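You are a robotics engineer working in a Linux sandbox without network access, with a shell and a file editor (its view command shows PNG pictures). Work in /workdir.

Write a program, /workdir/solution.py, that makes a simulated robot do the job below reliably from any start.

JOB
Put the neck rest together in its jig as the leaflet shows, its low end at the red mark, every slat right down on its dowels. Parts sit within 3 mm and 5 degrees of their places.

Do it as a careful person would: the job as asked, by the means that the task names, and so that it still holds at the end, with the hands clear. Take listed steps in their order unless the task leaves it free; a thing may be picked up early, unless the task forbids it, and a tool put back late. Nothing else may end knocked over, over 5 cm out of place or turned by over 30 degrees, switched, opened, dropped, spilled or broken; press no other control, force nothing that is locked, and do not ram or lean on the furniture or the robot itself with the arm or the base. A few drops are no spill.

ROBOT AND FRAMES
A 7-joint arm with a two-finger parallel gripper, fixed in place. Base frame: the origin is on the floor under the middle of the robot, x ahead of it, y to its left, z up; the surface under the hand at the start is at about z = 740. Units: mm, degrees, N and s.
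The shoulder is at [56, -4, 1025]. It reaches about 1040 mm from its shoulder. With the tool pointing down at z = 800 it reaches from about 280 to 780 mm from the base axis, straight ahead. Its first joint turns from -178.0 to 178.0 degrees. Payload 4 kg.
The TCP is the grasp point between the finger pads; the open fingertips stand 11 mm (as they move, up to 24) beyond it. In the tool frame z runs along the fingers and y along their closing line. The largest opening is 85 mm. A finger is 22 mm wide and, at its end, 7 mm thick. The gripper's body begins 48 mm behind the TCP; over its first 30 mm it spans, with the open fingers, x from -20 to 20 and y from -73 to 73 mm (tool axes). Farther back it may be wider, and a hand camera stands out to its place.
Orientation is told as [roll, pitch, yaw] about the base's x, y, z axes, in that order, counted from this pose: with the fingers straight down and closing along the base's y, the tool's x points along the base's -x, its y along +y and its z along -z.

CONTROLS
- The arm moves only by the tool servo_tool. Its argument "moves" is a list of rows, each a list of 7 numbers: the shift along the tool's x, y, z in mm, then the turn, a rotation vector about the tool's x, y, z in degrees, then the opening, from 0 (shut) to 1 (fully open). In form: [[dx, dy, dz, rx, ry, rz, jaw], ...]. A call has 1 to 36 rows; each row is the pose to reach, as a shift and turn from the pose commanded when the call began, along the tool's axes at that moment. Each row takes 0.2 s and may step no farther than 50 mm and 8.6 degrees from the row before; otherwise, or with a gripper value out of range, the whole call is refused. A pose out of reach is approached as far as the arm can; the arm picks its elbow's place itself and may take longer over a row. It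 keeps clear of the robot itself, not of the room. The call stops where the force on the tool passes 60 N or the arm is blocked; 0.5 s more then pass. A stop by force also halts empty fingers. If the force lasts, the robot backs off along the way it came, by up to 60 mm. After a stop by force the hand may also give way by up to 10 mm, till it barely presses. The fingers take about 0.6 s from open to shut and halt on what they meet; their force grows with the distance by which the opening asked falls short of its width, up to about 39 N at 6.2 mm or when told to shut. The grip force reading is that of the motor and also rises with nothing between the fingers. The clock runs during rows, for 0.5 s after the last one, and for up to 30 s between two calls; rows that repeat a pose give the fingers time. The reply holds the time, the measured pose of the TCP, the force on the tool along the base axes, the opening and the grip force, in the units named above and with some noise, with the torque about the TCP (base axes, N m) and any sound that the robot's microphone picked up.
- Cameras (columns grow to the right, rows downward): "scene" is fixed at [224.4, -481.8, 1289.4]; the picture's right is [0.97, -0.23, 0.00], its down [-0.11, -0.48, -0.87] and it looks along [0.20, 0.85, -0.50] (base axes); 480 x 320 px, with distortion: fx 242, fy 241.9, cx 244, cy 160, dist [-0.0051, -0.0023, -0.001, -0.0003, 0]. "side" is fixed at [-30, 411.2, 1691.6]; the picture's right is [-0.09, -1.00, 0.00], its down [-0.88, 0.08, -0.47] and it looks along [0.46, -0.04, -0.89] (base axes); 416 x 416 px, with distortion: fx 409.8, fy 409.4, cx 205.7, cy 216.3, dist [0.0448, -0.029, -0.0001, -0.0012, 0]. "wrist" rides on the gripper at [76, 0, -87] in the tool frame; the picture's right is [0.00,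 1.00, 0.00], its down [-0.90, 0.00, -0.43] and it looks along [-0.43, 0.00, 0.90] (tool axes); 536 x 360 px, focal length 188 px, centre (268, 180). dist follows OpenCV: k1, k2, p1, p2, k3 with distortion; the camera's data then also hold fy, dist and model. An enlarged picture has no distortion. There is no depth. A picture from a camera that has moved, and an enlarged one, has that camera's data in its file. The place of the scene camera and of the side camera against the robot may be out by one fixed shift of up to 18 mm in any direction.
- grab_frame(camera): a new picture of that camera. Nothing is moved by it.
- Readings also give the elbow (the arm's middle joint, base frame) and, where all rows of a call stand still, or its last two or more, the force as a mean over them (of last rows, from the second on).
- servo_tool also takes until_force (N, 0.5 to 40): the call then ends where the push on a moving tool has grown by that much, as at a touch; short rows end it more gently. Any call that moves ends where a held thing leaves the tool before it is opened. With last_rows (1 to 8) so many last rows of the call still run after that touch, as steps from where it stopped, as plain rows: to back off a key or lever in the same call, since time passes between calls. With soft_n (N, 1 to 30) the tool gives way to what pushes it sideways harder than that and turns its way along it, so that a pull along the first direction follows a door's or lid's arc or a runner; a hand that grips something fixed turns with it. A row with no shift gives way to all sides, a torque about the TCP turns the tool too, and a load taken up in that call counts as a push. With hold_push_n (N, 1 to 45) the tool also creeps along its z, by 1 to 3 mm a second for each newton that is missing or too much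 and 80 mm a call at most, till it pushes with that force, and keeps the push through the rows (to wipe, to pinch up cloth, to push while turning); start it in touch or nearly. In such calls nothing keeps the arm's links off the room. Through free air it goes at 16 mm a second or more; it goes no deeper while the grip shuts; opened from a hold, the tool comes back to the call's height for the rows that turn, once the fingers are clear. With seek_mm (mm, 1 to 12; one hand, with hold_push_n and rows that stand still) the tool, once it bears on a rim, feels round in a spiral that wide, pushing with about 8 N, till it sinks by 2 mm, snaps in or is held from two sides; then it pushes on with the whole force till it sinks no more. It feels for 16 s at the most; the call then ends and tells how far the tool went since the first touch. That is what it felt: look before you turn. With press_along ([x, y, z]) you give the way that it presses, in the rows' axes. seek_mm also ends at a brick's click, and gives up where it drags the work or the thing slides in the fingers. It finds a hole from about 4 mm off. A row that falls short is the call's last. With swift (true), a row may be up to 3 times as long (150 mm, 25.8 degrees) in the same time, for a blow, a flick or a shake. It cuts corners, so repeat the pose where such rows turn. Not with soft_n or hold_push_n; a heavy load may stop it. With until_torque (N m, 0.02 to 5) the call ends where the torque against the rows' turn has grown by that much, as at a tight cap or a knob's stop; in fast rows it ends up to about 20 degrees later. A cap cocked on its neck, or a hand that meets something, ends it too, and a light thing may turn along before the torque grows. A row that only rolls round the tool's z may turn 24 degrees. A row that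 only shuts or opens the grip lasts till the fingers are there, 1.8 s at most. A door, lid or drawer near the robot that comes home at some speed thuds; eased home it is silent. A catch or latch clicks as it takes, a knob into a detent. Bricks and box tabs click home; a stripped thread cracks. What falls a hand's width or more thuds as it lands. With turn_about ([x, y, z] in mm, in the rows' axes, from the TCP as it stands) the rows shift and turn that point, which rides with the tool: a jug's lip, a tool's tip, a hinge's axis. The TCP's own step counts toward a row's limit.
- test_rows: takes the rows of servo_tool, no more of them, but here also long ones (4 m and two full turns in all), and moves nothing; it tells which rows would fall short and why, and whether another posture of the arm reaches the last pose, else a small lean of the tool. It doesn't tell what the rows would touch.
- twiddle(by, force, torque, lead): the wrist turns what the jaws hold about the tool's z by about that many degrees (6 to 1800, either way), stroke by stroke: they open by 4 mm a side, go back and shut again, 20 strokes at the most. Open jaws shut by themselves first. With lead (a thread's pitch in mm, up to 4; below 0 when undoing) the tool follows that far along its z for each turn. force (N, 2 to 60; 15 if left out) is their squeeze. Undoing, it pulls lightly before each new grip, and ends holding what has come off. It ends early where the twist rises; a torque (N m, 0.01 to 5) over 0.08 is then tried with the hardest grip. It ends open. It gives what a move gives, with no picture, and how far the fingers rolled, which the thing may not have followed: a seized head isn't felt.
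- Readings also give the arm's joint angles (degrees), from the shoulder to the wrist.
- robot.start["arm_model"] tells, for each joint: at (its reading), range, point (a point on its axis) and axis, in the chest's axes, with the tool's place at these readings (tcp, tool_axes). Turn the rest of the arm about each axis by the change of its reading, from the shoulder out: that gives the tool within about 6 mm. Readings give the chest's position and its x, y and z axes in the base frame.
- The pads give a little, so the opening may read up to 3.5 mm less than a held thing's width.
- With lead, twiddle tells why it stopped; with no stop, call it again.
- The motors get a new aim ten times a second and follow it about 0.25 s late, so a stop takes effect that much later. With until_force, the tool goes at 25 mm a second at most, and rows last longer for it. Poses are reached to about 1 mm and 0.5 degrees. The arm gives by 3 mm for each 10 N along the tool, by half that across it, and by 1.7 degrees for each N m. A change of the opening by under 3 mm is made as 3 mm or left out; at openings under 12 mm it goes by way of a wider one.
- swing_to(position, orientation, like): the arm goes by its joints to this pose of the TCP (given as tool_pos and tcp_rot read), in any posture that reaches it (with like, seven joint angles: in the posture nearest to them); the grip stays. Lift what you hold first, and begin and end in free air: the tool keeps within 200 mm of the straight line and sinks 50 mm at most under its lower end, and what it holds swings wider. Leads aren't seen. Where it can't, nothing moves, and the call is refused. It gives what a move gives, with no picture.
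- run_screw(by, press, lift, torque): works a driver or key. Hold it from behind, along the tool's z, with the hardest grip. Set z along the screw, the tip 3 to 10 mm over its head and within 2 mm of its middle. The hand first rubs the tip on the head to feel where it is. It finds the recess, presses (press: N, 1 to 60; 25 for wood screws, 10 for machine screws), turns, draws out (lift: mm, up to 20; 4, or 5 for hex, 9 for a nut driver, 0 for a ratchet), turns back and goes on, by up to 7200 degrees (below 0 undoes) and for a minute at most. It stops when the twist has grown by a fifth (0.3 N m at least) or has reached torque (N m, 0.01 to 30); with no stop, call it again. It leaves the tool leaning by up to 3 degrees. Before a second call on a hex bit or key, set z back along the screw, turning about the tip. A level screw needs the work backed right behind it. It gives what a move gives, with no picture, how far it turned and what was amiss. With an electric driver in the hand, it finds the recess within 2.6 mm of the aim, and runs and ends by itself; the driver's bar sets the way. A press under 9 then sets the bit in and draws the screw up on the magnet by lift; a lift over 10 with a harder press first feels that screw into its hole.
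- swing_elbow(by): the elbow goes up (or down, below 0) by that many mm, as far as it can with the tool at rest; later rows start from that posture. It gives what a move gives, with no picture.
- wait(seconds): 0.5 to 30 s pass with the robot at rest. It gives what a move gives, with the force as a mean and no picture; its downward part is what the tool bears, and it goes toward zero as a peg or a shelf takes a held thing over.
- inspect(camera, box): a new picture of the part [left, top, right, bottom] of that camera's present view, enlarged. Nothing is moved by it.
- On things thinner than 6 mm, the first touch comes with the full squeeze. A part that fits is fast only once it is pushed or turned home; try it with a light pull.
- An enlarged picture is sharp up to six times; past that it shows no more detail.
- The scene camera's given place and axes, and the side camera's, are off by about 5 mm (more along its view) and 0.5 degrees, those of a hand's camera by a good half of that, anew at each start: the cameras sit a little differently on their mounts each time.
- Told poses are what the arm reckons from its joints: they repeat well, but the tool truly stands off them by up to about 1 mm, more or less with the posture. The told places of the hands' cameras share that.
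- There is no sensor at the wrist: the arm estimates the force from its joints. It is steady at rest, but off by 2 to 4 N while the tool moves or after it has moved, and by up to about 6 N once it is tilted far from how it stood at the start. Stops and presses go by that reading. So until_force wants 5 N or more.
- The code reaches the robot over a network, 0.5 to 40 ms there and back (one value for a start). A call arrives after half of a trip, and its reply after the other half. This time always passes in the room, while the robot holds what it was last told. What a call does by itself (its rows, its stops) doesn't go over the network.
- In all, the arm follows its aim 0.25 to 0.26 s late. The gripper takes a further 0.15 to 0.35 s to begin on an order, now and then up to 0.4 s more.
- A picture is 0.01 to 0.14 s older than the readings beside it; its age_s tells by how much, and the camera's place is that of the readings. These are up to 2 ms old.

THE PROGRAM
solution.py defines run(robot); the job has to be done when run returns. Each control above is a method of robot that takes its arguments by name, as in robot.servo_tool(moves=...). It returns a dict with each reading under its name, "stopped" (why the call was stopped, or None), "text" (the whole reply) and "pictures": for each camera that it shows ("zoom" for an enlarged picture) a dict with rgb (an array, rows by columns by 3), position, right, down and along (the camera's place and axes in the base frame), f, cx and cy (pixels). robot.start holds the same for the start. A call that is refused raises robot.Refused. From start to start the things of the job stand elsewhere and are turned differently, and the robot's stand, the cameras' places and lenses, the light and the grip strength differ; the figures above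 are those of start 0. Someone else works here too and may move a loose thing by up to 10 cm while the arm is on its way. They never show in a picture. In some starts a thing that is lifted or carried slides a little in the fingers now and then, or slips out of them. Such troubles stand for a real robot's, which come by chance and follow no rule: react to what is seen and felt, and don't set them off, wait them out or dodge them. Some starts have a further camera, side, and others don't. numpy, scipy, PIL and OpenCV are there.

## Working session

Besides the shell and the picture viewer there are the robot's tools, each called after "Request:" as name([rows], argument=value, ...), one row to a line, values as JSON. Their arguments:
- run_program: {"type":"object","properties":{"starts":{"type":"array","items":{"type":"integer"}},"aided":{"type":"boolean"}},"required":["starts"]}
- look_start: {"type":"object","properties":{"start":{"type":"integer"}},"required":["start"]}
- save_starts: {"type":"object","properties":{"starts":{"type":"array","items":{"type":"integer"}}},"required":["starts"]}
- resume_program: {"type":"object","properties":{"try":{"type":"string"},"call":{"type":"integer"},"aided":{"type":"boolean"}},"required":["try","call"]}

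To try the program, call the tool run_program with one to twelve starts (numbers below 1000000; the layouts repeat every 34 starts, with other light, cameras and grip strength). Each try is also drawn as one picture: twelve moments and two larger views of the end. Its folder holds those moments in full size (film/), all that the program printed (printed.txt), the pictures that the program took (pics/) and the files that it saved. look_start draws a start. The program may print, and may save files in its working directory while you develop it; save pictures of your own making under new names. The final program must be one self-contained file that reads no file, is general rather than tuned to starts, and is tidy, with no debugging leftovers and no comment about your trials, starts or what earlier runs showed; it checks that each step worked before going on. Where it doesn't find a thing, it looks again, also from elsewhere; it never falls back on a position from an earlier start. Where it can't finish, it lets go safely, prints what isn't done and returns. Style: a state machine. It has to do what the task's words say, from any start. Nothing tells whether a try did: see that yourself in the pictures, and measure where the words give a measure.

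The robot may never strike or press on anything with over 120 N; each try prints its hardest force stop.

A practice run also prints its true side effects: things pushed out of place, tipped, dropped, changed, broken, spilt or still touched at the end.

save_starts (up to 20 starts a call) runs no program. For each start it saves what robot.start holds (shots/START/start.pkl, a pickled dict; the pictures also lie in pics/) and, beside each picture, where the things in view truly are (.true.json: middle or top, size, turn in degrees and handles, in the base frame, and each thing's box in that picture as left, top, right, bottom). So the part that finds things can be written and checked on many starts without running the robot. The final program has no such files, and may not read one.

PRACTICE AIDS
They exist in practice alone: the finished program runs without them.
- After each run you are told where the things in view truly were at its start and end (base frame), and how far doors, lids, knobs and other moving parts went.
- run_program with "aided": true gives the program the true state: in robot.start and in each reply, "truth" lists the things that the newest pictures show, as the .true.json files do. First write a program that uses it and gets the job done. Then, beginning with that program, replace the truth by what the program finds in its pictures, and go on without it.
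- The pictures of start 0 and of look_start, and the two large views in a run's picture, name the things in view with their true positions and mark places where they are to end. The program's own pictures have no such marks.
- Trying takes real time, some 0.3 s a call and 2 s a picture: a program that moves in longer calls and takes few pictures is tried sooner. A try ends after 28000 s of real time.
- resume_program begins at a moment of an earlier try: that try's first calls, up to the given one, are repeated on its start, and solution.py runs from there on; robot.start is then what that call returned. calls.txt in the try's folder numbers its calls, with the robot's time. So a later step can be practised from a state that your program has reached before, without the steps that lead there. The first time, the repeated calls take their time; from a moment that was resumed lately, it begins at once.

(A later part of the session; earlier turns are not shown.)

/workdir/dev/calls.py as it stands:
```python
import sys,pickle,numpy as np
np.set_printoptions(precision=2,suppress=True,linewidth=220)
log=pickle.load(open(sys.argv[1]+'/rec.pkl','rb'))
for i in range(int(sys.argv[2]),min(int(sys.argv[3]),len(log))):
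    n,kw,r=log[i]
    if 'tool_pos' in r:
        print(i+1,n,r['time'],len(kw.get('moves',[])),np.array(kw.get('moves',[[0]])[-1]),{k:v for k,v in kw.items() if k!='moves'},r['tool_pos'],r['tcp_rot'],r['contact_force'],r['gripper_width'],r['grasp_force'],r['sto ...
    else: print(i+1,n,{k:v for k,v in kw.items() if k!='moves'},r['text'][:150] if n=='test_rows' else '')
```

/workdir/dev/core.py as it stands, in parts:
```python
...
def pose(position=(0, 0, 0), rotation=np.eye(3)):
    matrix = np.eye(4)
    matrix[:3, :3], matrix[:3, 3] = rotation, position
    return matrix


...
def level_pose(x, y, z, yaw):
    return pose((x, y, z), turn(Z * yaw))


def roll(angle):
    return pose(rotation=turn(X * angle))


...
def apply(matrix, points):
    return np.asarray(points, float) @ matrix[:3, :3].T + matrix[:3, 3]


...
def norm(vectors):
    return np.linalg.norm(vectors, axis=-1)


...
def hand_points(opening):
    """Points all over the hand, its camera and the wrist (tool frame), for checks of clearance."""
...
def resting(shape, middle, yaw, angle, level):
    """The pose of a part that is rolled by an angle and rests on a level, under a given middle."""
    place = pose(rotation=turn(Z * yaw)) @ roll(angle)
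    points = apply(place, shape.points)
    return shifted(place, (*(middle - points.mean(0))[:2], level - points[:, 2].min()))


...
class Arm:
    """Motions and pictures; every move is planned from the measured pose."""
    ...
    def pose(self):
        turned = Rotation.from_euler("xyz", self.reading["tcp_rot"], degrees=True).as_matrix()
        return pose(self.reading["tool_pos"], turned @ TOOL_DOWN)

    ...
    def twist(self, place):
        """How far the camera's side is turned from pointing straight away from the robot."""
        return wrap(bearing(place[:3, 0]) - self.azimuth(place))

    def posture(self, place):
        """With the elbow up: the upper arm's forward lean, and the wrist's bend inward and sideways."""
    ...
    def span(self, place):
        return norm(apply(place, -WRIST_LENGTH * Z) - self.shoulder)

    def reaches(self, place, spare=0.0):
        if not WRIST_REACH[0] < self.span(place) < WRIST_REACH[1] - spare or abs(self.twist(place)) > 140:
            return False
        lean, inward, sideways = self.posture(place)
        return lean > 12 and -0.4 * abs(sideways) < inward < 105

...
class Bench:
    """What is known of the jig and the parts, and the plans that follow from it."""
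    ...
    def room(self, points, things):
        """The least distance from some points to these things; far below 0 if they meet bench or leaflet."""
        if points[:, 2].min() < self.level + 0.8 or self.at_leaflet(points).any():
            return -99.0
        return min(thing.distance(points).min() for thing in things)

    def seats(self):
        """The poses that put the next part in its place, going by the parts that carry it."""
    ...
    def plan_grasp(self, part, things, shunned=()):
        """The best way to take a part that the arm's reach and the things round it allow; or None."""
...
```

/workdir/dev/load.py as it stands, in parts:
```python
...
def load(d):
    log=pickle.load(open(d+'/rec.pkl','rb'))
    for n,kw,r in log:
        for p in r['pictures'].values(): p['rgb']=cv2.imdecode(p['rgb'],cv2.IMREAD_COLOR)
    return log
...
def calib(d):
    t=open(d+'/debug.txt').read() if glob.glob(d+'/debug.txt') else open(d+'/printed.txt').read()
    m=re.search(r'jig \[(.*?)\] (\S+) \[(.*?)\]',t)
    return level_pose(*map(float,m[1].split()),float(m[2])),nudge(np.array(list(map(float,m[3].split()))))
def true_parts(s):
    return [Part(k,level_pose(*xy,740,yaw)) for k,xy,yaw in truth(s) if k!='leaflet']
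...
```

```bash
cd /workdir; cat runs/018_start19/debug.txt | cut -c1-260 | head -90
```

```text
[19] jig0 [441.74 300.58 752.21] 45.01 [ 1.77 -1.83  3.23  0.22  0.04  0.  ] [0.67 0.66] [57.9, 22.0, 28.6, 117.1, -21.9, 35.6, 30.4]
[22] jig [441.72 300.57 751.29] 45.01 [ 1.79 -2.08  4.1   0.23  0.04 -0.  ] [0.67 0.66]
[22] DROP STEPS {0, 1, 2, 3}
[30] survey [('pale', [-3.0, 284.0, -12.0]), ('dark', [35.0, 356.0, -12.0]), ('stretcher', [21.0, 177.0, -12.0]), ('stretcher', [-23.0, 230.0, -12.0]), ('cheek', [-28.0, 398.0, -12.0]), ('cheek', [-37.0, 476.0, -12.0]), ('dark', [-31.0, -383.0, -12.0]), ('pale
[30] == step 0 stretcher [331.61 440.45 739.29] roll 0.0 hand [-4.19  0.   33.66] [ 0.17 -0.   -0.98] 26.0 3.18 True 0 0
[32] approach [-0.36 -1.07  0.    0.    0.    0.11] 0.32 [73.9, 27.6, 19.9, 101.5, -11.1, 42.7, -1.5]
[34] approach [-0.15  0.46 -0.   -0.    0.   -0.05] 0.36 [70.0, 39.0, 16.0, 102.9, -16.6, 30.3, 3.8]
[35] down [-0.29 -0.51 -0.52  0.02 -0.   -0.13] 25.9
[36] shut 15.9 32.7 [-0.27 -0.51 -0.61  0.02 -0.   -0.13]
[37] taken [ 0.11  0.42 -0.    0.    0.   -0.06] 0.41
[37] HELD stretcher [331.46 439.66 753.29] 48.31 0.37
[37]    truth notched stretcher in part [ 0.61 -0.18  0.71] in tool [ 0.72  0.18 -0.59] 48.0 0
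[40] FORCED DROP 15 21 15.9 [455.94 370.3  776.3 ]
[40] TROUBLE insert forced drop time: 79.2 | tool_pos: [452.0, 372.4, 810.5] | tcp_rot: [0.0, 10.1, 156.3] | contact_force: [-0.6, 1.5, 0.2] | mean force: [-0.48, 1.4, 0.24] | moment: [-0.5, 0.11, -0.08] | gripper_width: 15.9 | grasp_force: 32.6 | joint angles
[40] put down at [ 15. 180. -12.] 0.0 0.0
[41] elbow [72.9, 49.3, 41.8, 90.0, -28.6, 48.5, -48.4] [62.1, 45.0, 22.2, 89.5, -8.6, 44.5, -64.2]
[43] in hand [-0.01 -0.   -5.39] 0.07 [ 1.93 -0.05 -7.94  0.02  2.37 -0.14] 0.11 15.9
[43] HELD stretcher [324.37 438.39 773.87] 45.29 0.47
[43]    truth notched stretcher in part [-17.44   0.1  -13.95] in tool [-19.6   -0.13  10.72] 45.0 2
[44] set [-0.69  0.28 14.48  0.18  0.28  0.13] [59.4, 40.2, -1.4, 103.6, 7.2, 27.0, -21.3]
[44] HELD stretcher [324.41 438.16 767.77] 45.14 0.49
[44]    truth notched stretcher in part [-18.71   0.18 -13.86] in tool [-20.83  -0.2   10.41] 45.0 0
[54]    confirm 0.54 0.31 1.2
[54] review stretcher [325.01 438.43 752.5 ] [ 2.36  0.23 -0.   -0.   -0.   -0.09]
[54]    confirm 0.67 0.55 0.48
[54] review stretcher [262.76 447.4  752.5 ] [ 0.31 -0.97  0.   -0.   -0.   -0.02]
[54]    confirm 0.63 0.74 1.51
[54] review pale [239.1  499.15 746.79] [ 0.57 -0.82  0.   -0.   -0.    0.05]
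[54]    confirm 0.65 0.67 2.01
[54] review dark [214.92 576.92 746.79] [ 0.07  0.04  0.   -0.   -0.   -0.19]
[54] survey [('pale', [-2.0, 283.0, -12.0]), ('dark', [35.0, 356.0, -12.0]), ('stretcher', [17.0, 180.0, -12.0]), ('stretcher', [-22.0, 229.0, -12.0]), ('cheek', [-28.0, 398.0, -12.0]), ('cheek', [-37.0, 476.0, -12.0]), ('dark', [-31.0, -383.0, -12.0]), ('pale
[54] == step 0 stretcher [326.52 440.26 739.29] roll -0.0 hand [-4.19  0.   33.66] [ 0.17 -0.   -0.98] 26.0 3.24 True 0 0
[56] approach [-19.89   0.15  -0.     0.     0.     0.03] 0.2 [58.8, 27.0, -3.4, 101.1, 6.4, 42.6, -21.2]
[58] approach [-1.88 -0.26 -0.   -0.    0.    0.33] 0.35 [59.8, 36.8, -1.7, 106.5, 8.2, 27.4, -23.2]
[60] down [ 0.38  0.01  0.01  0.12 -0.1  -0.12] 25.9
[61] shut 15.9 32.7 [ 0.38  0.01  0.01  0.12 -0.1  -0.12]
[62] taken [-0.06 -0.22 -0.   -0.    0.   -0.12] 0.38
[62] HELD stretcher [311.42 424.68 753.2 ] 45.2 0.11
[62]    truth notched stretcher in part [ 0.64 -0.18  0.8 ] in tool [ 0.76  0.18 -0.68] 45.0 0
[65] in hand [-0.   -0.   -0.15] 0.41 [ 0.84 -0.09 -0.99  0.04  0.72 -0.  ] 0.47 15.9
[65] HELD stretcher [490.7  349.15 796.7 ] -44.9 0.16
[65]    truth notched stretcher in part [0.32 0.11 0.3 ] in tool [ 0.37 -0.11 -0.24] -45.0 0
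[68] insert True [-0.39 -0.1   3.82  0.   -0.21 -0.01] [-0.3, 1.5, 1.8] [59.5, 50.6, 26.0, 83.5, -13.0, 49.1, -78.7]
[69] jiggled [-0.02  0.1  -0.39  0.   -0.01 -0.21] [-2.7, -0.4, 9.9] None
[70] in hand [ 0.   -0.    0.12] 0.4 [0.05 0.01 1.41 0.02 1.09 0.3 ] 0.52 15.9
[70] HELD stretcher [491.49 349.93 766.31] -44.9 1.39
[70]    truth notched stretcher in part [ 0.32  0.41 -0.3 ] in tool [ 0.26 -0.41  0.36] -45.0 0
[74] pressed -0.12
[77] in place stretcher [ 0.12  0.48 -0.    0.    0.   -0.1 ] 0.52
[77] == step 1 stretcher [263.67 446.97 739.29] roll -0.0 hand [-4.19  0.   33.66] [ 0.17 -0.   -0.98] 26.0 3.29 True 0 0
[79] approach [-0.42  0.39 -0.    0.   -0.    0.16] 0.39 [69.9, 24.3, 1.5, 105.7, 4.7, 40.6, -24.5]
[81] approach [ 0.05 -0.37 -0.   -0.    0.    0.1 ] 0.38 [69.9, 36.4, 3.0, 107.5, 3.8, 26.7, -23.5]
[82] down [ 0.63 -0.43  0.15  0.01  0.1  -0.06] 25.9
[83] shut 15.9 33.2 [ 0.66 -0.43 -0.04 -0.08  0.1   0.43]
[84] taken [-0.25  0.61 -0.    0.    0.   -0.3 ] 0.44
[84] HELD stretcher [263.15 446.55 753.24] 47.11 0.28
[84]    truth notched stretcher in part [0.23 0.42 0.76] in tool [ 0.36 -0.42 -0.7 ] 47.0 0
[87] FORCED DROP 3 21 0.0 [267.55 440.75 766.53]
[87] TROUBLE insert forced drop time: 164.6 | tool_pos: [265.1, 438.8, 800.4] | tcp_rot: [0.0, 9.9, -135.6] | contact_force: [0.6, 0.9, 1.1] | mean force: [0.58, 0.92, 0.97] | moment: [-0.38, 0.37, 0.02] | gripper_width: 0.0 | grasp_force: 26.4 | joint angles:
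[95]    confirm 0.18 0.14 29.13
[95] review stretcher [267.59 440.79 779.74] False
[95]    confirm 0.66 0.54 1.37
[95] astray stretcher [258.53 448.56 747.29] 41.79 -90.0 sunk -0.0 sil [0.98] [0.37 0.37 0.37 0.37 0.37 0.37]
[95] rediscover stretcher [(array([249.73, 458.41, 747.29]), -89.99999999048195, (0.6599134767829259, 0.5433844916055244))]
[95]    confirm 0.71 0.62 4.08
[95] review pale [240.07 498.91 746.79] [-0.01  1.3  -2.78  1.13  0.41  0.19]
[95]    confirm 0.65 0.62 1.59
[95] review dark [214.94 577.   746.79] [ 0.17 -0.55 -0.    0.    0.   -0.14]
[95]    confirm 0.56 0.52 1.96
[95] review cheek [152.31 573.61 775.44] [ 0.09 -0.79  0.   -0.   -0.   -0.01]
[95] survey [('pale', [-2.0, 284.0, -15.0]), ('dark', [35.0, 355.0, -12.0]), ('cheek', [-28.0, 397.0, -12.0]), ('cheek', [-37.0, 476.0, -12.0]), ('dark', [-31.0, -383.0, -12.0]), ('pale', [-10.0, -248.0, -12.0]), ('pale', [-16.0, -310.0, -12.0]), ('pale', [-10
[95] == step 1 stretcher [258.53 448.56 747.29] roll -90.0 hand [-117.75  -20.32   35.97] [ 0.    0.91 -0.42] 18.5 18.9 False -90 0
[97] approach [ 0.37  0.    0.42 -0.    0.17  0.  ] 0.29 [96.9, 41.1, 5.4, 83.3, 12.6, 75.7, 34.1]
[99] approach [ 0.51  0.    1.15 -0.   -1.03  0.  ] 0.3 [93.5, 45.7, 5.4, 96.3, 15.4, 57.8, 32.1]
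[101] TROUBLE take a finger came down on something time: 205.5 | tool_pos: [147.6, 396.9, 770.9] | tcp_rot: [-0.3, -24.9, -47.3] | contact_force: [-0.1, 0.9, -0.6] | moment: [-0.34, -0.05, 0.1] | gripper_width: 18.9 | grasp_force: 0.0 | joint angles: [93.0, 47
[110]    confirm 0.66 0.62 1.63
[110] review stretcher [249.19 460.03 747.29] [-0.93 -0.   -1.47 -0.    0.85 -0.  ]
[110]    confirm 0.74 0.72 1.8
[110] review pale [239.35 499.81 744.01] [-0.35 -0.    2.78 -1.12 -0.43 -1.45]
[110]    confirm 0.68 0.69 1.93
[110] review dark [215.45 576.73 746.79] [-0.7   0.49  0.    0.   -0.    0.11]
[110]    confirm 0.59 0.55 1.28
[110] review cheek [152.93 573.12 775.44] [ 0.15  0.24 -0.    0.   -0.   -0.02]
[110] survey [('pale', [-3.0, 284.0, -12.0]), ('dark', [35.0, 356.0, -12.0]), ('cheek', [-28.0, 397.0, -12.0]), ('cheek', [-37.0, 476.0, -12.0]), ('dark', [-31.0, -383.0, -12.0]), ('pale', [-10.0, -248.0, -12.0]), ('pale', [-16.0, -310.0, -12.0]), ('pale', [-1
[110] == step 1 stretcher [258.45 448.6  747.29] roll -90.0 hand [-117.75  -20.32   35.97] [ 0.    0.91 -0.42] 22.5 18.1 False -90 0
[113] approach [ 0.18  0.   -0.19 -0.   -0.16  0.  ] 0.43 [99.3, 41.2, 9.4, 83.2, 10.1, 75.6, -143.3]
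[115] approach [ 0.    0.    0.13 -0.   -0.03  0.  ] 0.27 [96.5, 45.9, 10.4, 96.5, 11.4, 57.2, -143.7]
[116] down [ 0.08 -0.29 -0.4  -0.05  0.    0.54] 22.9
[117] shut 14.8 32.9 [ 0.09 -0.36 -0.28 -0.05 -0.1   0.54]
[118] taken [-0.14 -0.   -0.13 -0.   -0.   -0.  ] 0.4
```

```bash
cd /workdir; cat runs/018_start23/debug.txt | cut -c1-260 | head -90
```

```text
[19] jig0 [442.34 299.87 753.18] 45.09 [ 1.36  0.84  1.95  0.03  0.07 -0.  ] [0.68 0.66] [1.8, 28.8, -46.8, 115.1, 33.7, 38.3, -23.4]
[22] jig [442.32 299.84 752.32] 45.09 [ 1.37  0.6   2.75  0.03  0.06 -0.  ] [0.68 0.66]
[22] DROP STEPS {0, 1, 2, 3}
[25] elbow [71.7, 31.7, -46.1, 56.0, 36.4, 93.0, -62.3] [83.7, 27.2, -18.6, 56.4, 20.7, 88.7, -53.4]
[31] survey [('pale', [-31.0, 286.0, -12.0]), ('dark', [-5.0, 341.0, -12.0]), ('stretcher', [-5.0, 186.0, -12.0]), ('stretcher', [9.0, 240.0, -12.0]), ('cheek', [100.0, 395.0, -12.0]), ('cheek', [62.0, 465.0, -12.0]), ('dark', [-1.0, -367.0, -12.0]), ('pale', 
[31] == step 0 stretcher [306.97 428.15 740.32] roll -0.0 hand [-4.19  0.   33.66] [ 0.17 -0.   -0.98] 26.0 3.25 True 0 0
[33] approach [-0.02  0.06 -0.    0.    0.    0.1 ] 0.32 [60.2, 24.6, -3.5, 105.5, 6.9, 40.5, -22.1]
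[35] approach [ 0.14  0.27 -0.    0.    0.    0.04] 0.33 [60.5, 36.5, -1.8, 106.9, 8.6, 27.2, -23.2]
[38] down [-0.3  -0.31  0.22 -0.07  0.   -0.15] 26.1
[39] shut 15.9 36.4 [-0.21 -0.24  0.14 -0.07  0.1  -0.15]
[40] taken [ 0.11 -0.26 -0.   -0.    0.    0.  ] 0.31
[40] HELD stretcher [307.38 429.08 754.3 ] 45.82 0.0
[40]    truth notched stretcher in part [-1.04 -0.48 -0.3 ] in tool [-1.07  0.48  0.12] 46.0 0
[43] FORCED DROP 18 20 0.0 [485.26 351.51 780.96]
[43] TROUBLE insert forced drop time: 85.3 | tool_pos: [481.7, 355.0, 814.5] | tcp_rot: [0.1, 9.7, 138.0] | contact_force: [0.9, -0.1, -1.8] | mean force: [0.88, 0.07, -1.46] | moment: [-0.11, 0.05, 0.08] | gripper_width: 0.0 | grasp_force: 29.2 | joint angles
[51]    confirm 0.39 0.26 44.11
[51] review stretcher [485.3  351.45 794.18] False
[51]    confirm 0.72 0.68 22.43
[51] astray stretcher [476.09 357.34 770.09] -43.18 -90.16 sunk -0.88 sil [0.98] [0.49 0.49 0.49 0.49 0.49 0.49]
[51] rediscover stretcher [(array([485.13, 366.97, 770.05]), -90.1560269929187, (0.717258708506052, 0.684814693715177))]
[51]    confirm 0.69 0.72 2.32
[51] review pale [576.24 173.13 747.82] [ 0.29  0.54  0.    0.   -0.   -0.06]
[51]    confirm 0.63 0.55 1.65
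[51] review stretcher [278.71 476.24 753.53] [-0.24 -0.55 -0.    0.    0.    0.03]
[51]    confirm 0.72 0.74 2.37
[51] review pale [617.9  114.28 747.82] [ 0.39  0.31  0.   -0.   -0.   -0.05]
[51]    confirm 0.62 0.77 2.94
[51] review pale [217.94 479.73 747.82] [-0.77 -0.91  0.   -0.    0.   -0.01]
[51] survey [('pale', [-32.0, 285.0, -12.0]), ('dark', [-5.0, 341.0, -12.0]), ('stretcher', [9.0, 240.0, -12.0]), ('cheek', [100.0, 395.0, -12.0]), ('cheek', [62.0, 465.0, -12.0]), ('dark', [-1.0, -367.0, -12.0]), ('pale', [-22.0, -446.0, -12.0]), ('pale', [-7
[51] == step 0 stretcher [476.09 357.34 770.09] roll -90.16 hand [ -7.28 -19.8   14.  ] [ 0.31  0.95 -0.  ] 38.0 31.41 False -90 -90
[54] approach [-0.74 -0.   -0.35  0.   -0.08 -0.  ] 0.34 [71.7, 44.2, 31.2, 73.4, -2.9, 67.5, -89.7]
[56] approach [-0.18 -0.   -0.11 -0.    0.15  0.  ] 0.34 [67.1, 50.6, 29.2, 80.7, -5.0, 53.2, -87.8]
[58] down [-0.24 -0.38 -0.18  0.1   0.3  -0.1 ] 36.9
[59] shut 27.9 35.7 [-0.21 -0.38 -0.28  0.1   0.3  -0.1 ]
[60] taken [ 0.6   0.   -0.05  0.   -0.06 -0.  ] 0.16
[60] HELD stretcher [484.99 368.08 769.89] -43.28 90.12
[60]    truth notched stretcher in part [ 0.06 -0.11 -0.05] in tool [ 0.09  0.05 -0.08] -43.0 91
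[61] TROUBLE take the part slipped out of the fingers time: 132.3 | tool_pos: [479.9, 373.1, 806.1] | tcp_rot: [0.1, 18.6, 136.9] | contact_force: [-0.2, 1.0, -4.1] | mean force: [0.06, 0.77, -3.98] | moment: [-0.49, -0.44, 0.18] | gripper_width: 0.0 | grasp_f
[69]    confirm 0.71 0.56 24.91
[69] review stretcher [484.95 367.2  785.99] [ 1.1  13.26 -0.8   0.47 -0.61  0.09]
[69]    confirm 0.7 0.74 1.75
[69] review pale [576.14 173.74 747.82] [ 0.1   0.09  0.    0.   -0.   -0.02]
[69]    confirm 0.61 0.55 2.41
[69] review stretcher [278.96 475.69 753.53] [ 0.04  0.12 -0.   -0.    0.   -0.  ]
[69]    confirm 0.73 0.75 2.05
[69] review pale [617.95 114.78 747.82] [-0.21  0.13  0.    0.    0.   -0.03]
[69]    confirm 0.69 0.82 4.49
[69] review pale [218.02 478.54 747.82] [ 0.58  3.43 -4.02  0.81  0.11  0.17]
[69] survey [('pale', [-31.0, 288.0, -16.0]), ('dark', [-5.0, 341.0, -12.0]), ('stretcher', [9.0, 240.0, -12.0]), ('cheek', [100.0, 395.0, -12.0]), ('cheek', [62.0, 465.0, -12.0]), ('dark', [-1.0, -367.0, -12.0]), ('pale', [-22.0, -446.0, -12.0]), ('pale', [-7
[69] == step 0 stretcher [476.16 356.19 772.76] roll -89.65 hand [  7.28 -19.8   14.  ] [-0.31  0.95 -0.  ] 38.0 31.62 False -90 -90
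[71] approach [ 0.79  0.    0.37 -0.    0.02 -0.  ] 0.21 [13.0, 49.0, -30.2, 64.3, 4.9, 75.0, 101.2]
[73] approach [ 0.28  0.    0.43  0.   -0.31  0.  ] 0.26 [16.0, 54.1, -29.2, 74.0, 6.7, 59.4, 98.9]
[75] down [ 0.1  -0.37 -0.12  0.02 -0.06 -0.15] 36.9
[76] shut 27.9 35.8 [ 0.19 -0.29 -0.19 -0.13 -0.07  0.32]
[77] taken [-0.46 -0.    0.12  0.   -0.11  0.  ] 0.13
[77] HELD stretcher [487.35 366.72 772.66] -42.44 89.62
[77]    truth notched stretcher in part [-1.93  2.65 -1.39] in tool [ 1.01 -1.4   3.11] -43.0 90
[78] put down at [-163.21    0.     -4.  ] -90.0 -90.0
[79] TROUBLE put_down the part slipped out of the fingers time: 166.8 | tool_pos: [355.1, 203.0, 802.7] | tcp_rot: [0.0, 18.0, -44.4] | contact_force: [1.7, 1.1, -1.3] | moment: [-0.15, 0.22, 0.23] | gripper_width: 0.0 | grasp_force: 28.9 | joint angles: [-2.5
[81] elbow [-4.6, 34.5, -35.5, 114.2, 3.3, 42.7, 106.3] [10.4, 30.1, -13.7, 114.8, -14.1, 43.9, 123.8]
[89]    confirm 0.31 0.23 35.07
[89] review stretcher [350.01 207.93 782.48] False
[89]    confirm 0.67 0.57 1.8
[89] astray stretcher [333.85 208.59 748.32] 135.57 90.0 sunk -0.0 sil [0.97] [0.39 0.39 0.39 0.39 0.39 0.39]
[89] rediscover stretcher [(array([343.09, 218.03, 748.32]), 90.00000001385533, (0.6707440811175424, 0.5686445091403395))]
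[89] survey [('pale', [-31.0, 288.0, -16.0]), ('dark', [-5.0, 341.0, -12.0]), ('stretcher', [9.0, 240.0, -12.0]), ('cheek', [100.0, 395.0, -12.0]), ('cheek', [62.0, 465.0, -12.0]), ('dark', [-1.0, -367.0, -12.0]), ('pale', [-22.0, -446.0, -12.0]), ('pale', [-7
[89] contorted [123.1, -34.3, 92.9, 98.0, 14.2, 79.5, 56.6]
[90] elbow [123.1, -34.3, 92.9, 98.0, 14.2, 79.5, 56.6] [142.7, -15.0, 137.1, 97.6, -8.7, 79.2, 85.4]
[92] straightened [46.2, 23.8, 15.4, 75.5, -7.5, 81.5, 55.8] None
[92] == step 0 stretcher [333.85 208.59 748.32] roll 90.0 hand [117.75  19.87  38.65] [ 0.   -0.82 -0.57] 22.5 18.17 False 90 0
[94] approach [ 0.28 -0.   -0.06 -0.   -0.21  0.  ] 0.3 [59.5, 56.6, 18.5, 59.2, -14.7, 101.5, 3.2]
[96] approach [-0.2  -0.    0.51 -0.    0.12  0.  ] 0.32 [62.4, 55.2, 18.1, 81.8, -15.7, 81.1, 6.0]
[97] TROUBLE take a finger came down on something time: 221.8 | tool_pos: [276.5, 318.3, 772.1] | tcp_rot: [0.2, -35.1, -134.5] | contact_force: [-0.6, 1.7, -0.9] | moment: [-0.27, -0.13, 0.5] | gripper_width: 22.8 | grasp_force: 0.1 | joint angles: [62.2, 57.
[106]    confirm 0.66 0.58 2.57
[106] review stretcher [343.36 218.39 748.32] [-0.36  0.   -0.62  0.   -0.03 -0.  ]
[106] survey [('pale', [-31.0, 288.0, -16.0]), ('dark', [-5.0, 341.0, -12.0]), ('stretcher', [9.0, 240.0, -12.0]), ('cheek', [100.0, 395.0, -12.0]), ('cheek', [62.0, 465.0, -12.0]), ('dark', [-1.0, -367.0, -12.0]), ('pale', [-22.0, -446.0, -12.0]), ('pale', [-
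[106] contorted [125.9, -40.2, 86.7, 97.9, 20.1, 81.5, 49.0]
[107] elbow [125.9, -40.2, 86.7, 97.9, 20.1, 81.5, 49.0] [164.8, -12.8, 163.5, 96.8, -14.5, 81.2, 92.6]
[109] straightened [45.4, 23.5, 13.3, 75.8, -6.1, 80.7, 56.6] None
[109] == step 0 stretcher [333.92 208.27 748.32] roll 90.0 hand [117.75  20.32  35.97] [ 0.   -0.91 -0.42] 18.5 18.17 False 90 0
[111] approach [ 0.68 -0.    0.85  0.   -0.31  0.  ] 0.24 [62.1, 45.0, 18.8, 76.2, -13.8, 86.2, 3.7]
[113] approach [-0.22 -0.    0.29 -0.    0.46  0.  ] 0.31 [63.8, 47.8, 17.5, 92.7, -15.5, 67.2, 5.6]
[117] TROUBLE take a finger came down on something time: 265.9 | tool_pos: [274.6, 316.4, 773.6] | tcp_rot: [0.2, -24.9, -134.5] | contact_force: [0.2, -0.2, -1.0] | moment: [-0.16, 0.04, 0.37] | gripper_width: 18.9 | grasp_force: 0.2 | joint angles: [63.5, 49
[126]    confirm 0.66 0.59 2.51
[126] review stretcher [343.64 218.84 748.32] [-0.23  0.   -1.02 -0.   -0.   -0.  ]
[126] survey [('pale', [-31.0, 288.0, -16.0]), ('dark', [-5.0, 341.0, -12.0]), ('stretcher', [9.0, 240.0, -12.0]), ('cheek', [100.0, 395.0, -12.0]), ('cheek', [62.0, 465.0, -12.0]), ('dark', [-1.0, -367.0, -12.0]), ('pale', [-22.0, -446.0, -12.0]), ('pale', [-
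[126] contorted [126.1, -39.1, 87.8, 97.7, 19.3, 81.3, 49.9]
[127] elbow [126.1, -39.1, 87.8, 97.7, 19.3, 81.3, 49.9] [139.8, -16.9, 129.2, 97.4, -6.0, 78.8, 81.7]
[129] straightened [46.3, 23.8, 14.9, 75.5, -6.8, 81.5, 57.3] None
[129] == step 0 stretcher [333.84 208.51 748.32] roll 90.0 hand [117.75  20.15  33.72] [ 0.   -0.95 -0.31] 18.5 19.94 False 90 0
```

```bash
cd /workdir; sed -n 90,110p runs/018_start19/debug.txt | cut -c1-330; cat dev/truth.py; cat > dev/t4.py <<'E'
from load import *
class R: pass
d='runs/018_start19'; log=load(d); jig,m=calib(d)
r=R(); r.start=log[0][2]; arm=Arm(r); b=Bench(arm,jig); b.loose=true_parts(19)
ss=sorted([p for p in b.loose if p.kind=='stretcher'],key=lambda p:norm(p.pose[:3,3]-jig[:3,3]))
ss[0].pose=b.seats()[0]; b.loose.remove(ss[0]); b.placed[0]=ss[0]
part=ss[1]; part.pose=level_pose(258.45,448.6,747.29,41.79)@roll(-90)
g=b.plan_grasp(part,b.things(but=part)); print(g)
things=b.things(but=part)
for yaw in range(0,360,30):
    place=resting(part.shape,apply(jig,(0,200,0)),b.facing+yaw,0,b.level)
    tool=place@g.hand
    print(yaw,arm.reaches(tool),round(arm.span(tool)),round(arm.twist(tool)),np.array(arm.posture(tool)),apply(tool,hand_points(22))[:,2].min()-b.level, b.room(apply(tool,hand_points(22)),things))
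E
python3 dev/t4.py
```

```text
[118] taken [-0.14 -0.   -0.13 -0.   -0.   -0.  ] 0.4
[118] HELD stretcher [249.06 458.81 747.36] 42.03 89.95
[118]    truth notched stretcher in part [ 0.83 -0.64 -0.49] in tool [ 0.71 -0.83 -0.38] 42.0 90
[119] TROUBLE put_down there is no free spot for the part time: 245.4 | tool_pos: [147.5, 396.5, 783.8] | tcp_rot: [-0.1, 24.9, 131.4] | contact_force: [-0.4, 0.9, -1.0] | mean force: [-0.35, 0.89, -0.86] | moment: [-0.57, 0.13, 0.12] | gripper_width: 14.8 | grasp_force: 32.7 | joint angles: [96.6, 46.5, 10.8, 96.9, 11.1, 56.0, 
[119] TROUBLE put_down there is no free spot for the part time: 245.4 | tool_pos: [147.5, 396.5, 783.8] | tcp_rot: [-0.1, 24.9, 131.4] | contact_force: [-0.4, 0.9, -1.0] | mean force: [-0.35, 0.89, -0.86] | moment: [-0.57, 0.13, 0.12] | gripper_width: 14.8 | grasp_force: 32.7 | joint angles: [96.6, 46.5, 10.8, 96.9, 11.1, 56.0, 
[119] TROUBLE put_down there is no free spot for the part time: 245.4 | tool_pos: [147.5, 396.5, 783.8] | tcp_rot: [-0.1, 24.9, 131.4] | contact_force: [-0.4, 0.9, -1.0] | mean force: [-0.35, 0.89, -0.86] | moment: [-0.57, 0.13, 0.12] | gripper_width: 14.8 | grasp_force: 32.7 | joint angles: [96.6, 46.5, 10.8, 96.9, 11.1, 56.0, 
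[119] TROUBLE put_down there is no free spot for the part time: 245.4 | tool_pos: [147.5, 396.5, 783.8] | tcp_rot: [-0.1, 24.9, 131.4] | contact_force: [-0.4, 0.9, -1.0] | mean force: [-0.35, 0.89, -0.86] | moment: [-0.57, 0.13, 0.12] | gripper_width: 14.8 | grasp_force: 32.7 | joint angles: [96.6, 46.5, 10.8, 96.9, 11.1, 56.0, 
[119] TROUBLE put_down there is no free spot for the part time: 245.4 | tool_pos: [147.5, 396.5, 783.8] | tcp_rot: [-0.1, 24.9, 131.4] | contact_force: [-0.4, 0.9, -1.0] | mean force: [-0.35, 0.89, -0.86] | moment: [-0.57, 0.13, 0.12] | gripper_width: 14.8 | grasp_force: 32.7 | joint angles: [96.6, 46.5, 10.8, 96.9, 11.1, 56.0, 
[119] TROUBLE put_down there is no free spot for the part time: 245.4 | tool_pos: [147.5, 396.5, 783.8] | tcp_rot: [-0.1, 24.9, 131.4] | contact_force: [-0.4, 0.9, -1.0] | mean force: [-0.35, 0.89, -0.86] | moment: [-0.57, 0.13, 0.12] | gripper_width: 14.8 | grasp_force: 32.7 | joint angles: [96.6, 46.5, 10.8, 96.9, 11.1, 56.0, 
[119] TROUBLE put_down there is no free spot for the part time: 245.4 | tool_pos: [147.5, 396.5, 783.8] | tcp_rot: [-0.1, 24.9, 131.4] | contact_force: [-0.4, 0.9, -1.0] | mean force: [-0.35, 0.89, -0.86] | moment: [-0.57, 0.13, 0.12] | gripper_width: 14.8 | grasp_force: 32.7 | joint angles: [96.6, 46.5, 10.8, 96.9, 11.1, 56.0, 
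[119] TROUBLE put_down there is no free spot for the part time: 245.4 | tool_pos: [147.5, 396.5, 783.8] | tcp_rot: [-0.1, 24.9, 131.4] | contact_force: [-0.4, 0.9, -1.0] | mean force: [-0.35, 0.89, -0.86] | moment: [-0.57, 0.13, 0.12] | gripper_width: 14.8 | grasp_force: 32.7 | joint angles: [96.6, 46.5, 10.8, 96.9, 11.1, 56.0, 
[119] TROUBLE put_down there is no free spot for the part time: 245.4 | tool_pos: [147.5, 396.5, 783.8] | tcp_rot: [-0.1, 24.9, 131.4] | contact_force: [-0.4, 0.9, -1.0] | mean force: [-0.35, 0.89, -0.86] | moment: [-0.57, 0.13, 0.12] | gripper_width: 14.8 | grasp_force: 32.7 | joint angles: [96.6, 46.5, 10.8, 96.9, 11.1, 56.0, 
[119] TROUBLE put_down there is no free spot for the part time: 245.4 | tool_pos: [147.5, 396.5, 783.8] | tcp_rot: [-0.1, 24.9, 131.4] | contact_force: [-0.4, 0.9, -1.0] | mean force: [-0.35, 0.89, -0.86] | moment: [-0.57, 0.13, 0.12] | gripper_width: 14.8 | grasp_force: 32.7 | joint angles: [96.6, 46.5, 10.8, 96.9, 11.1, 56.0, 
[119] TROUBLE put_down there is no free spot for the part time: 245.4 | tool_pos: [147.5, 396.5, 783.8] | tcp_rot: [-0.1, 24.9, 131.4] | contact_force: [-0.4, 0.9, -1.0] | mean force: [-0.35, 0.89, -0.86] | moment: [-0.57, 0.13, 0.12] | gripper_width: 14.8 | grasp_force: 32.7 | joint angles: [96.6, 46.5, 10.8, 96.9, 11.1, 56.0, 
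import json,glob,numpy as np
def truth(s):
    th={}
    for f in glob.glob(f'/workdir/shots/{s%34}/pics/*.true.json'):
        for t in json.load(open(f))['things']: th[(t['name'],tuple(t['centre']))]=t
    out=[]
    for t in th.values():
        k=t['name']
        kind='cheek' if 'cheek' in k else 'stretcher' if 'stret' in k else 'pale' if 'pale' in k else 'dark' if 'dark' in k else 'leaflet'
        out.append((kind,np.array(t['centre'][:2]),t['yaw']+(90 if kind in('cheek','leaflet') else 0)))
    return out
Grasp(hand=array([[   0.  ,    1.  ,    0.  , -117.75],
       [   0.42,   -0.  ,    0.91,  -20.32],
       [   0.91,   -0.  ,   -0.42,   35.97],
       [   0.  ,    0.  ,    0.  ,    1.  ]]), width=14.5, taken_at=-90, left_at=0, cost=np.float64(19.882981431402314), direct=False, opening=18.5)
0 True 415 71 [62.44 44.96 56.24] 15.918084514309953 7.8073058393584915
30 True 572 110 [69.35 89.89 36.97] 15.918084514309953 1.9478314873832687
60 False 703 146 [ 85.07 123.96  18.84] 15.918084514309953 -99.0
90 False 793 177 [ 98.62 146.37   1.64] 15.918084514309953 -99.0
120 False 833 -155 [ 98.2  145.85 -15.01] 15.918084514309953 -99.0
150 False 820 -130 [ 98.33 142.05 -31.24] 15.918084514309953 -99.0
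180 False 756 -105 [ 99.04 132.83 -46.8 ] 15.918084514309953 -99.0
210 True 645 -81 [ 76.17  77.53 -60.19] 15.918084514309953 -9.349439230955682
240 True 499 -56 [ 64.95   7.75 -64.46] 15.918084514309953 -9.978752163972331
270 False 339 -29 [ 63.12 -61.44 -48.01] 15.918084514309953 1.6986126584341017
300 False 223 0 [  75.25 -109.07    0.01] 15.918084514309953 0.2080845143099168
330 False 266 34 [ 68.29 -59.16  60.8 ] 15.918084514309953 11.394049807153682
```

```bash
cd /workdir; for d in runs/015* runs/016* runs/017* runs/018* runs/010*; do echo $d $(python3 - $d <<'E'
import sys,pickle
try:
    log=pickle.load(open(sys.argv[1]+'/rec.pkl','rb'))
    print(len(log),[(i+1,r['time'],round(r['tool_pos'][2])) for i,(n,k,r) in enumerate(log) if 'left the tool' in (r.get('stopped') or '')], log[-1][2].get('time'))
except Exception as e: print('-')
E
); done; ls runs/018_start23; tail -n 12 runs/018_start23/printed.txt
```

```text
runs/015_start10 42 [] None
runs/015_start2 41 [] None
runs/015_start3 44 [] None
runs/015_start4 212 [(210, 338.9, 845)] None
runs/015_start5 59 [] None
runs/015_start7 55 [(53, 107.2, 814)] None
runs/016_start10 48 [] None
runs/016_start12 286 [] None
runs/016_start14 267 [] None
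runs/016_start2 70 [] None
runs/016_start3 150 [(39, 73.0, 814)] None
runs/016_start4 285 [(242, 403.6, 868)] None
runs/016_start5 262 [] None
runs/016_start7 150 [(55, 112.9, 815)] None
runs/017_start1 291 [] None
runs/017_start26 305 [] None
runs/018_start19 122 [] 253.6
runs/018_start23 271 [(61, 132.3, 806), (79, 166.8, 803)] 607.5
runs/010_start34 27 [] None
runs/010_start35 27 [] None
runs/010_start40 27 [] None
runs/010_start43 27 [] None
runs/010_start45 27 [] None
runs/010_start47 27 [] None
runs/010_start48 27 [] None
runs/010_start64 27 [] None
calls.txt
debug.txt
film
film.png
pics
printed.txt
rec.pkl
solution.py
In state 'put_down': the part slipped out of the fingers
In state 'take': a finger came down on something
In state 'take': a finger came down on something
In state 'take': a finger came down on something
In state 'take': a finger came down on something
In state 'take': a finger came down on something
In state 'take': a finger came down on something
In state 'take': a finger came down on something
In state 'take': a finger came down on something
In state 'take': a finger came down on something
In state 'take': a finger came down on something
Not done: part 1 (stretcher), part 2 (stretcher), part 3 (cheek), part 4 (cheek), part 5 (pale), part 6 (dark), part 7 (pale), part 8 (pale), part 9 (pale), part 10 (dark), part 11 (pale)
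```

```bash
cd /workdir; python3 dev/calls.py runs/018_start23 78 93 j | cut -c1-250;  python3 dev/calls.py runs/018_start23 97 109 j | cut -c1-250
```

```text
79 servo_tool 166.8 18 [ -11.71 -229.37   15.93   -0.29    0.07    2.47    0.  ] {} [355.1, 203.0, 802.7] [0.0, 18.0, -44.4] [1.7, 1.1, -1.3] 0.0 28.9 stopped in row 14: the held thing left the tool; the commanded pose is now the measured one [-2.5, 
80 servo_tool 168.6 6 [ 12.36   0.   -38.04   0.     0.     0.     0.  ] {} [355.1, 202.7, 843.1] [-0.1, 18.0, -44.3] [1.0, -0.7, -3.9] 0.0 28.7 None [-4.6, 34.5, -35.5, 114.2, 3.3, 42.7, 106.3]
81 swing_elbow 170.1 0 [0] {'by': 200} [354.9, 202.8, 843.1] [-0.1, 18.0, -44.4] [-0.4, 0.8, -2.5] 0.0 28.7 None [10.4, 30.1, -13.7, 114.8, -14.1, 43.9, 123.8]
82 servo_tool 175.4 24 [  70.28   26.1  -209.46   -8.67  -19.38   95.42    0.47] {} [372.3, 222.8, 1064.2] [0.0, -7.7, -139.5] [2.1, -0.8, -2.9] 39.9 0.0 None [39.3, 15.9, 4.8, 84.8, -0.6, 86.9, 6.0]
83 servo_tool 177.1 6 [ 0.64 -0.79 -4.77  0.71 -1.3   4.83  0.47] {} [372.1, 224.6, 1068.7] [0.0, -8.7, -144.4] [1.1, -0.1, -2.3] 39.9 0.0 None [39.5, 16.7, 5.5, 83.0, -1.4, 89.1, 1.6]
84 inspect {'camera': 'wrist', 'box': [119, 0, 441, 216]} 
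85 servo_tool 181.6 20 [ -50.63 -121.62   33.12  -13.52   20.     53.61    0.47] {} [256.3, 291.4, 1043.9] [10.5, 17.8, 164.6] [2.0, -1.1, -1.0] 39.9 0.0 None [70.8, 12.7, -1.0, 96.1, 18.4, 81.8, -93.2]
86 inspect {'camera': 'wrist', 'box': [86, 0, 407, 216]} 
87 servo_tool 186.4 21 [159.03 123.36  75.04  42.08   2.06 -86.87   0.47] {} [381.5, 116.3, 1042.3] [-8.1, 18.0, -105.9] [0.5, 1.3, -2.9] 39.9 0.0 None [114.3, -26.3, 88.1, 106.1, 7.9, 69.1, 47.9]
88 servo_tool 188.5 8 [-16.73  22.17 -10.05   6.11  -2.16 -11.94   0.47] {} [398.5, 92.4, 1044.4] [-10.1, 17.7, -93.1] [2.9, 1.2, -3.4] 39.9 0.1 None [123.1, -34.3, 92.9, 98.0, 14.2, 79.5, 56.6]
89 inspect {'camera': 'wrist', 'box': [114, 0, 435, 216]} 
90 swing_elbow 203.1 0 [0] {'by': 200} [398.9, 92.9, 1044.1] [-10.1, 17.6, -93.1] [1.1, 0.5, -1.0] 39.9 0.0 None [142.7, -15.0, 137.1, 97.6, -8.7, 79.2, 85.4]
91 servo_tool 205.8 12 [201.69  41.37  48.86 -10.02 -17.55   1.55   0.47] {} [441.1, 292.3, 1052.5] [-0.6, 0.8, -93.1] [1.5, -1.3, -2.4] 39.9 0.0 None [175.3, -46.4, 93.2, 76.7, 45.9, 96.2, 13.3]
92 swing_to 212.2 0 [0] {'position': [441.1, 292.3, 1052.5], 'orientation': [-0.6, 0.8, -93.1], 'like': [np.float64(37.47617956136138), 20, 0, 90, 0, 70, np.float64(49.42382043863864)]} [441.7, 291.9, 1052.4] [-0.7, 1.0, -93.2] [1.6, 0.4, -2.1] 39.9 
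93 servo_tool 217.3 20 [  70.44 -114.78  180.39   11.6   -34.16   40.26    0.26] {} [328.8, 371.1, 874.2] [0.1, -35.1, -134.5] [0.9, 1.9, -1.8] 22.8 0.0 None [59.5, 56.6, 18.5, 59.2, -14.7, 101.5, 3.2]
98 servo_tool 223.3 4 [0.   0.   0.   0.   0.   0.   0.36] {} [276.6, 318.3, 772.2] [0.2, -35.1, -134.5] [-0.1, 2.1, -0.5] 30.9 0.1 None [62.2, 57.0, 17.5, 82.0, -16.0, 79.0, 6.1]
99 servo_tool 225.0 6 [-23.    -0.   -32.73   0.     0.     0.     0.36] {} [276.7, 319.1, 812.5] [0.2, -35.1, -134.5] [-0.7, -0.3, -2.4] 30.9 0.1 None [62.3, 53.1, 17.7, 81.5, -14.8, 83.2, 5.2]
100 servo_tool 228.9 17 [-145.27  122.72 -210.8     3.19   26.05    7.43    0.47] {} [365.8, 235.4, 1068.7] [0.0, -9.0, -142.5] [0.2, 0.4, -2.4] 39.9 0.1 None [54.9, 17.6, 24.5, 83.1, -6.2, 89.8, 7.2]
101 inspect {'camera': 'wrist', 'box': [116, 0, 438, 216]} 
102 servo_tool 233.5 20 [ -51.12 -122.44   33.49  -13.38   20.29   53.57    0.47] {} [246.5, 298.2, 1043.7] [10.2, 17.7, 166.6] [1.1, -0.5, -2.1] 39.9 0.0 None [91.5, 12.6, 22.5, 97.0, 14.0, 79.8, -87.7]
103 inspect {'camera': 'wrist', 'box': [87, 0, 409, 216]} 
104 servo_tool 238.2 21 [159.32 123.5   73.95  41.78   1.88 -86.86   0.47] {} [378.0, 127.8, 1044.3] [-7.6, 17.6, -103.7] [-0.2, 2.2, -3.6] 39.9 0.0 None [118.1, -32.4, 82.2, 105.9, 15.6, 70.8, 38.5]
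105 servo_tool 240.3 8 [-17.38  22.43  -7.83   6.5   -1.68 -11.83   0.47] {} [395.9, 105.2, 1043.5] [-10.4, 17.9, -91.3] [-1.6, 0.2, -2.6] 39.9 0.1 None [125.9, -40.2, 86.7, 97.9, 20.1, 81.5, 49.0]
106 inspect {'camera': 'wrist', 'box': [118, 0, 440, 216]} 
107 swing_elbow 243.9 0 [0] {'by': 200} [395.9, 105.2, 1043.3] [-10.4, 17.8, -91.4] [2.3, 0.3, -1.9] 39.9 0.1 None [164.8, -12.8, 163.5, 96.8, -14.5, 81.2, 92.6]
108 servo_tool 246.6 12 [189.11  50.22  42.89 -10.3  -17.76   1.52   0.47] {} [441.7, 292.9, 1053.1] [-0.2, 1.1, -91.4] [1.0, 0.9, -2.7] 39.9 0.0 None [175.2, -48.7, 89.1, 76.9, 49.1, 98.2, 12.7]
109 swing_to 253.0 0 [0] {'position': [441.7, 292.9, 1053.1], 'orientation': [-0.2, 1.1, -91.4], 'like': [np.float64(37.48941613704984), 20, 0, 90, 0, 70, np.float64(51.110583862950165)]} [441.8, 293.2, 1052.7] [0.1, 0.9, -91.2] [1.5, 0.3, -2.6] 39.9
```

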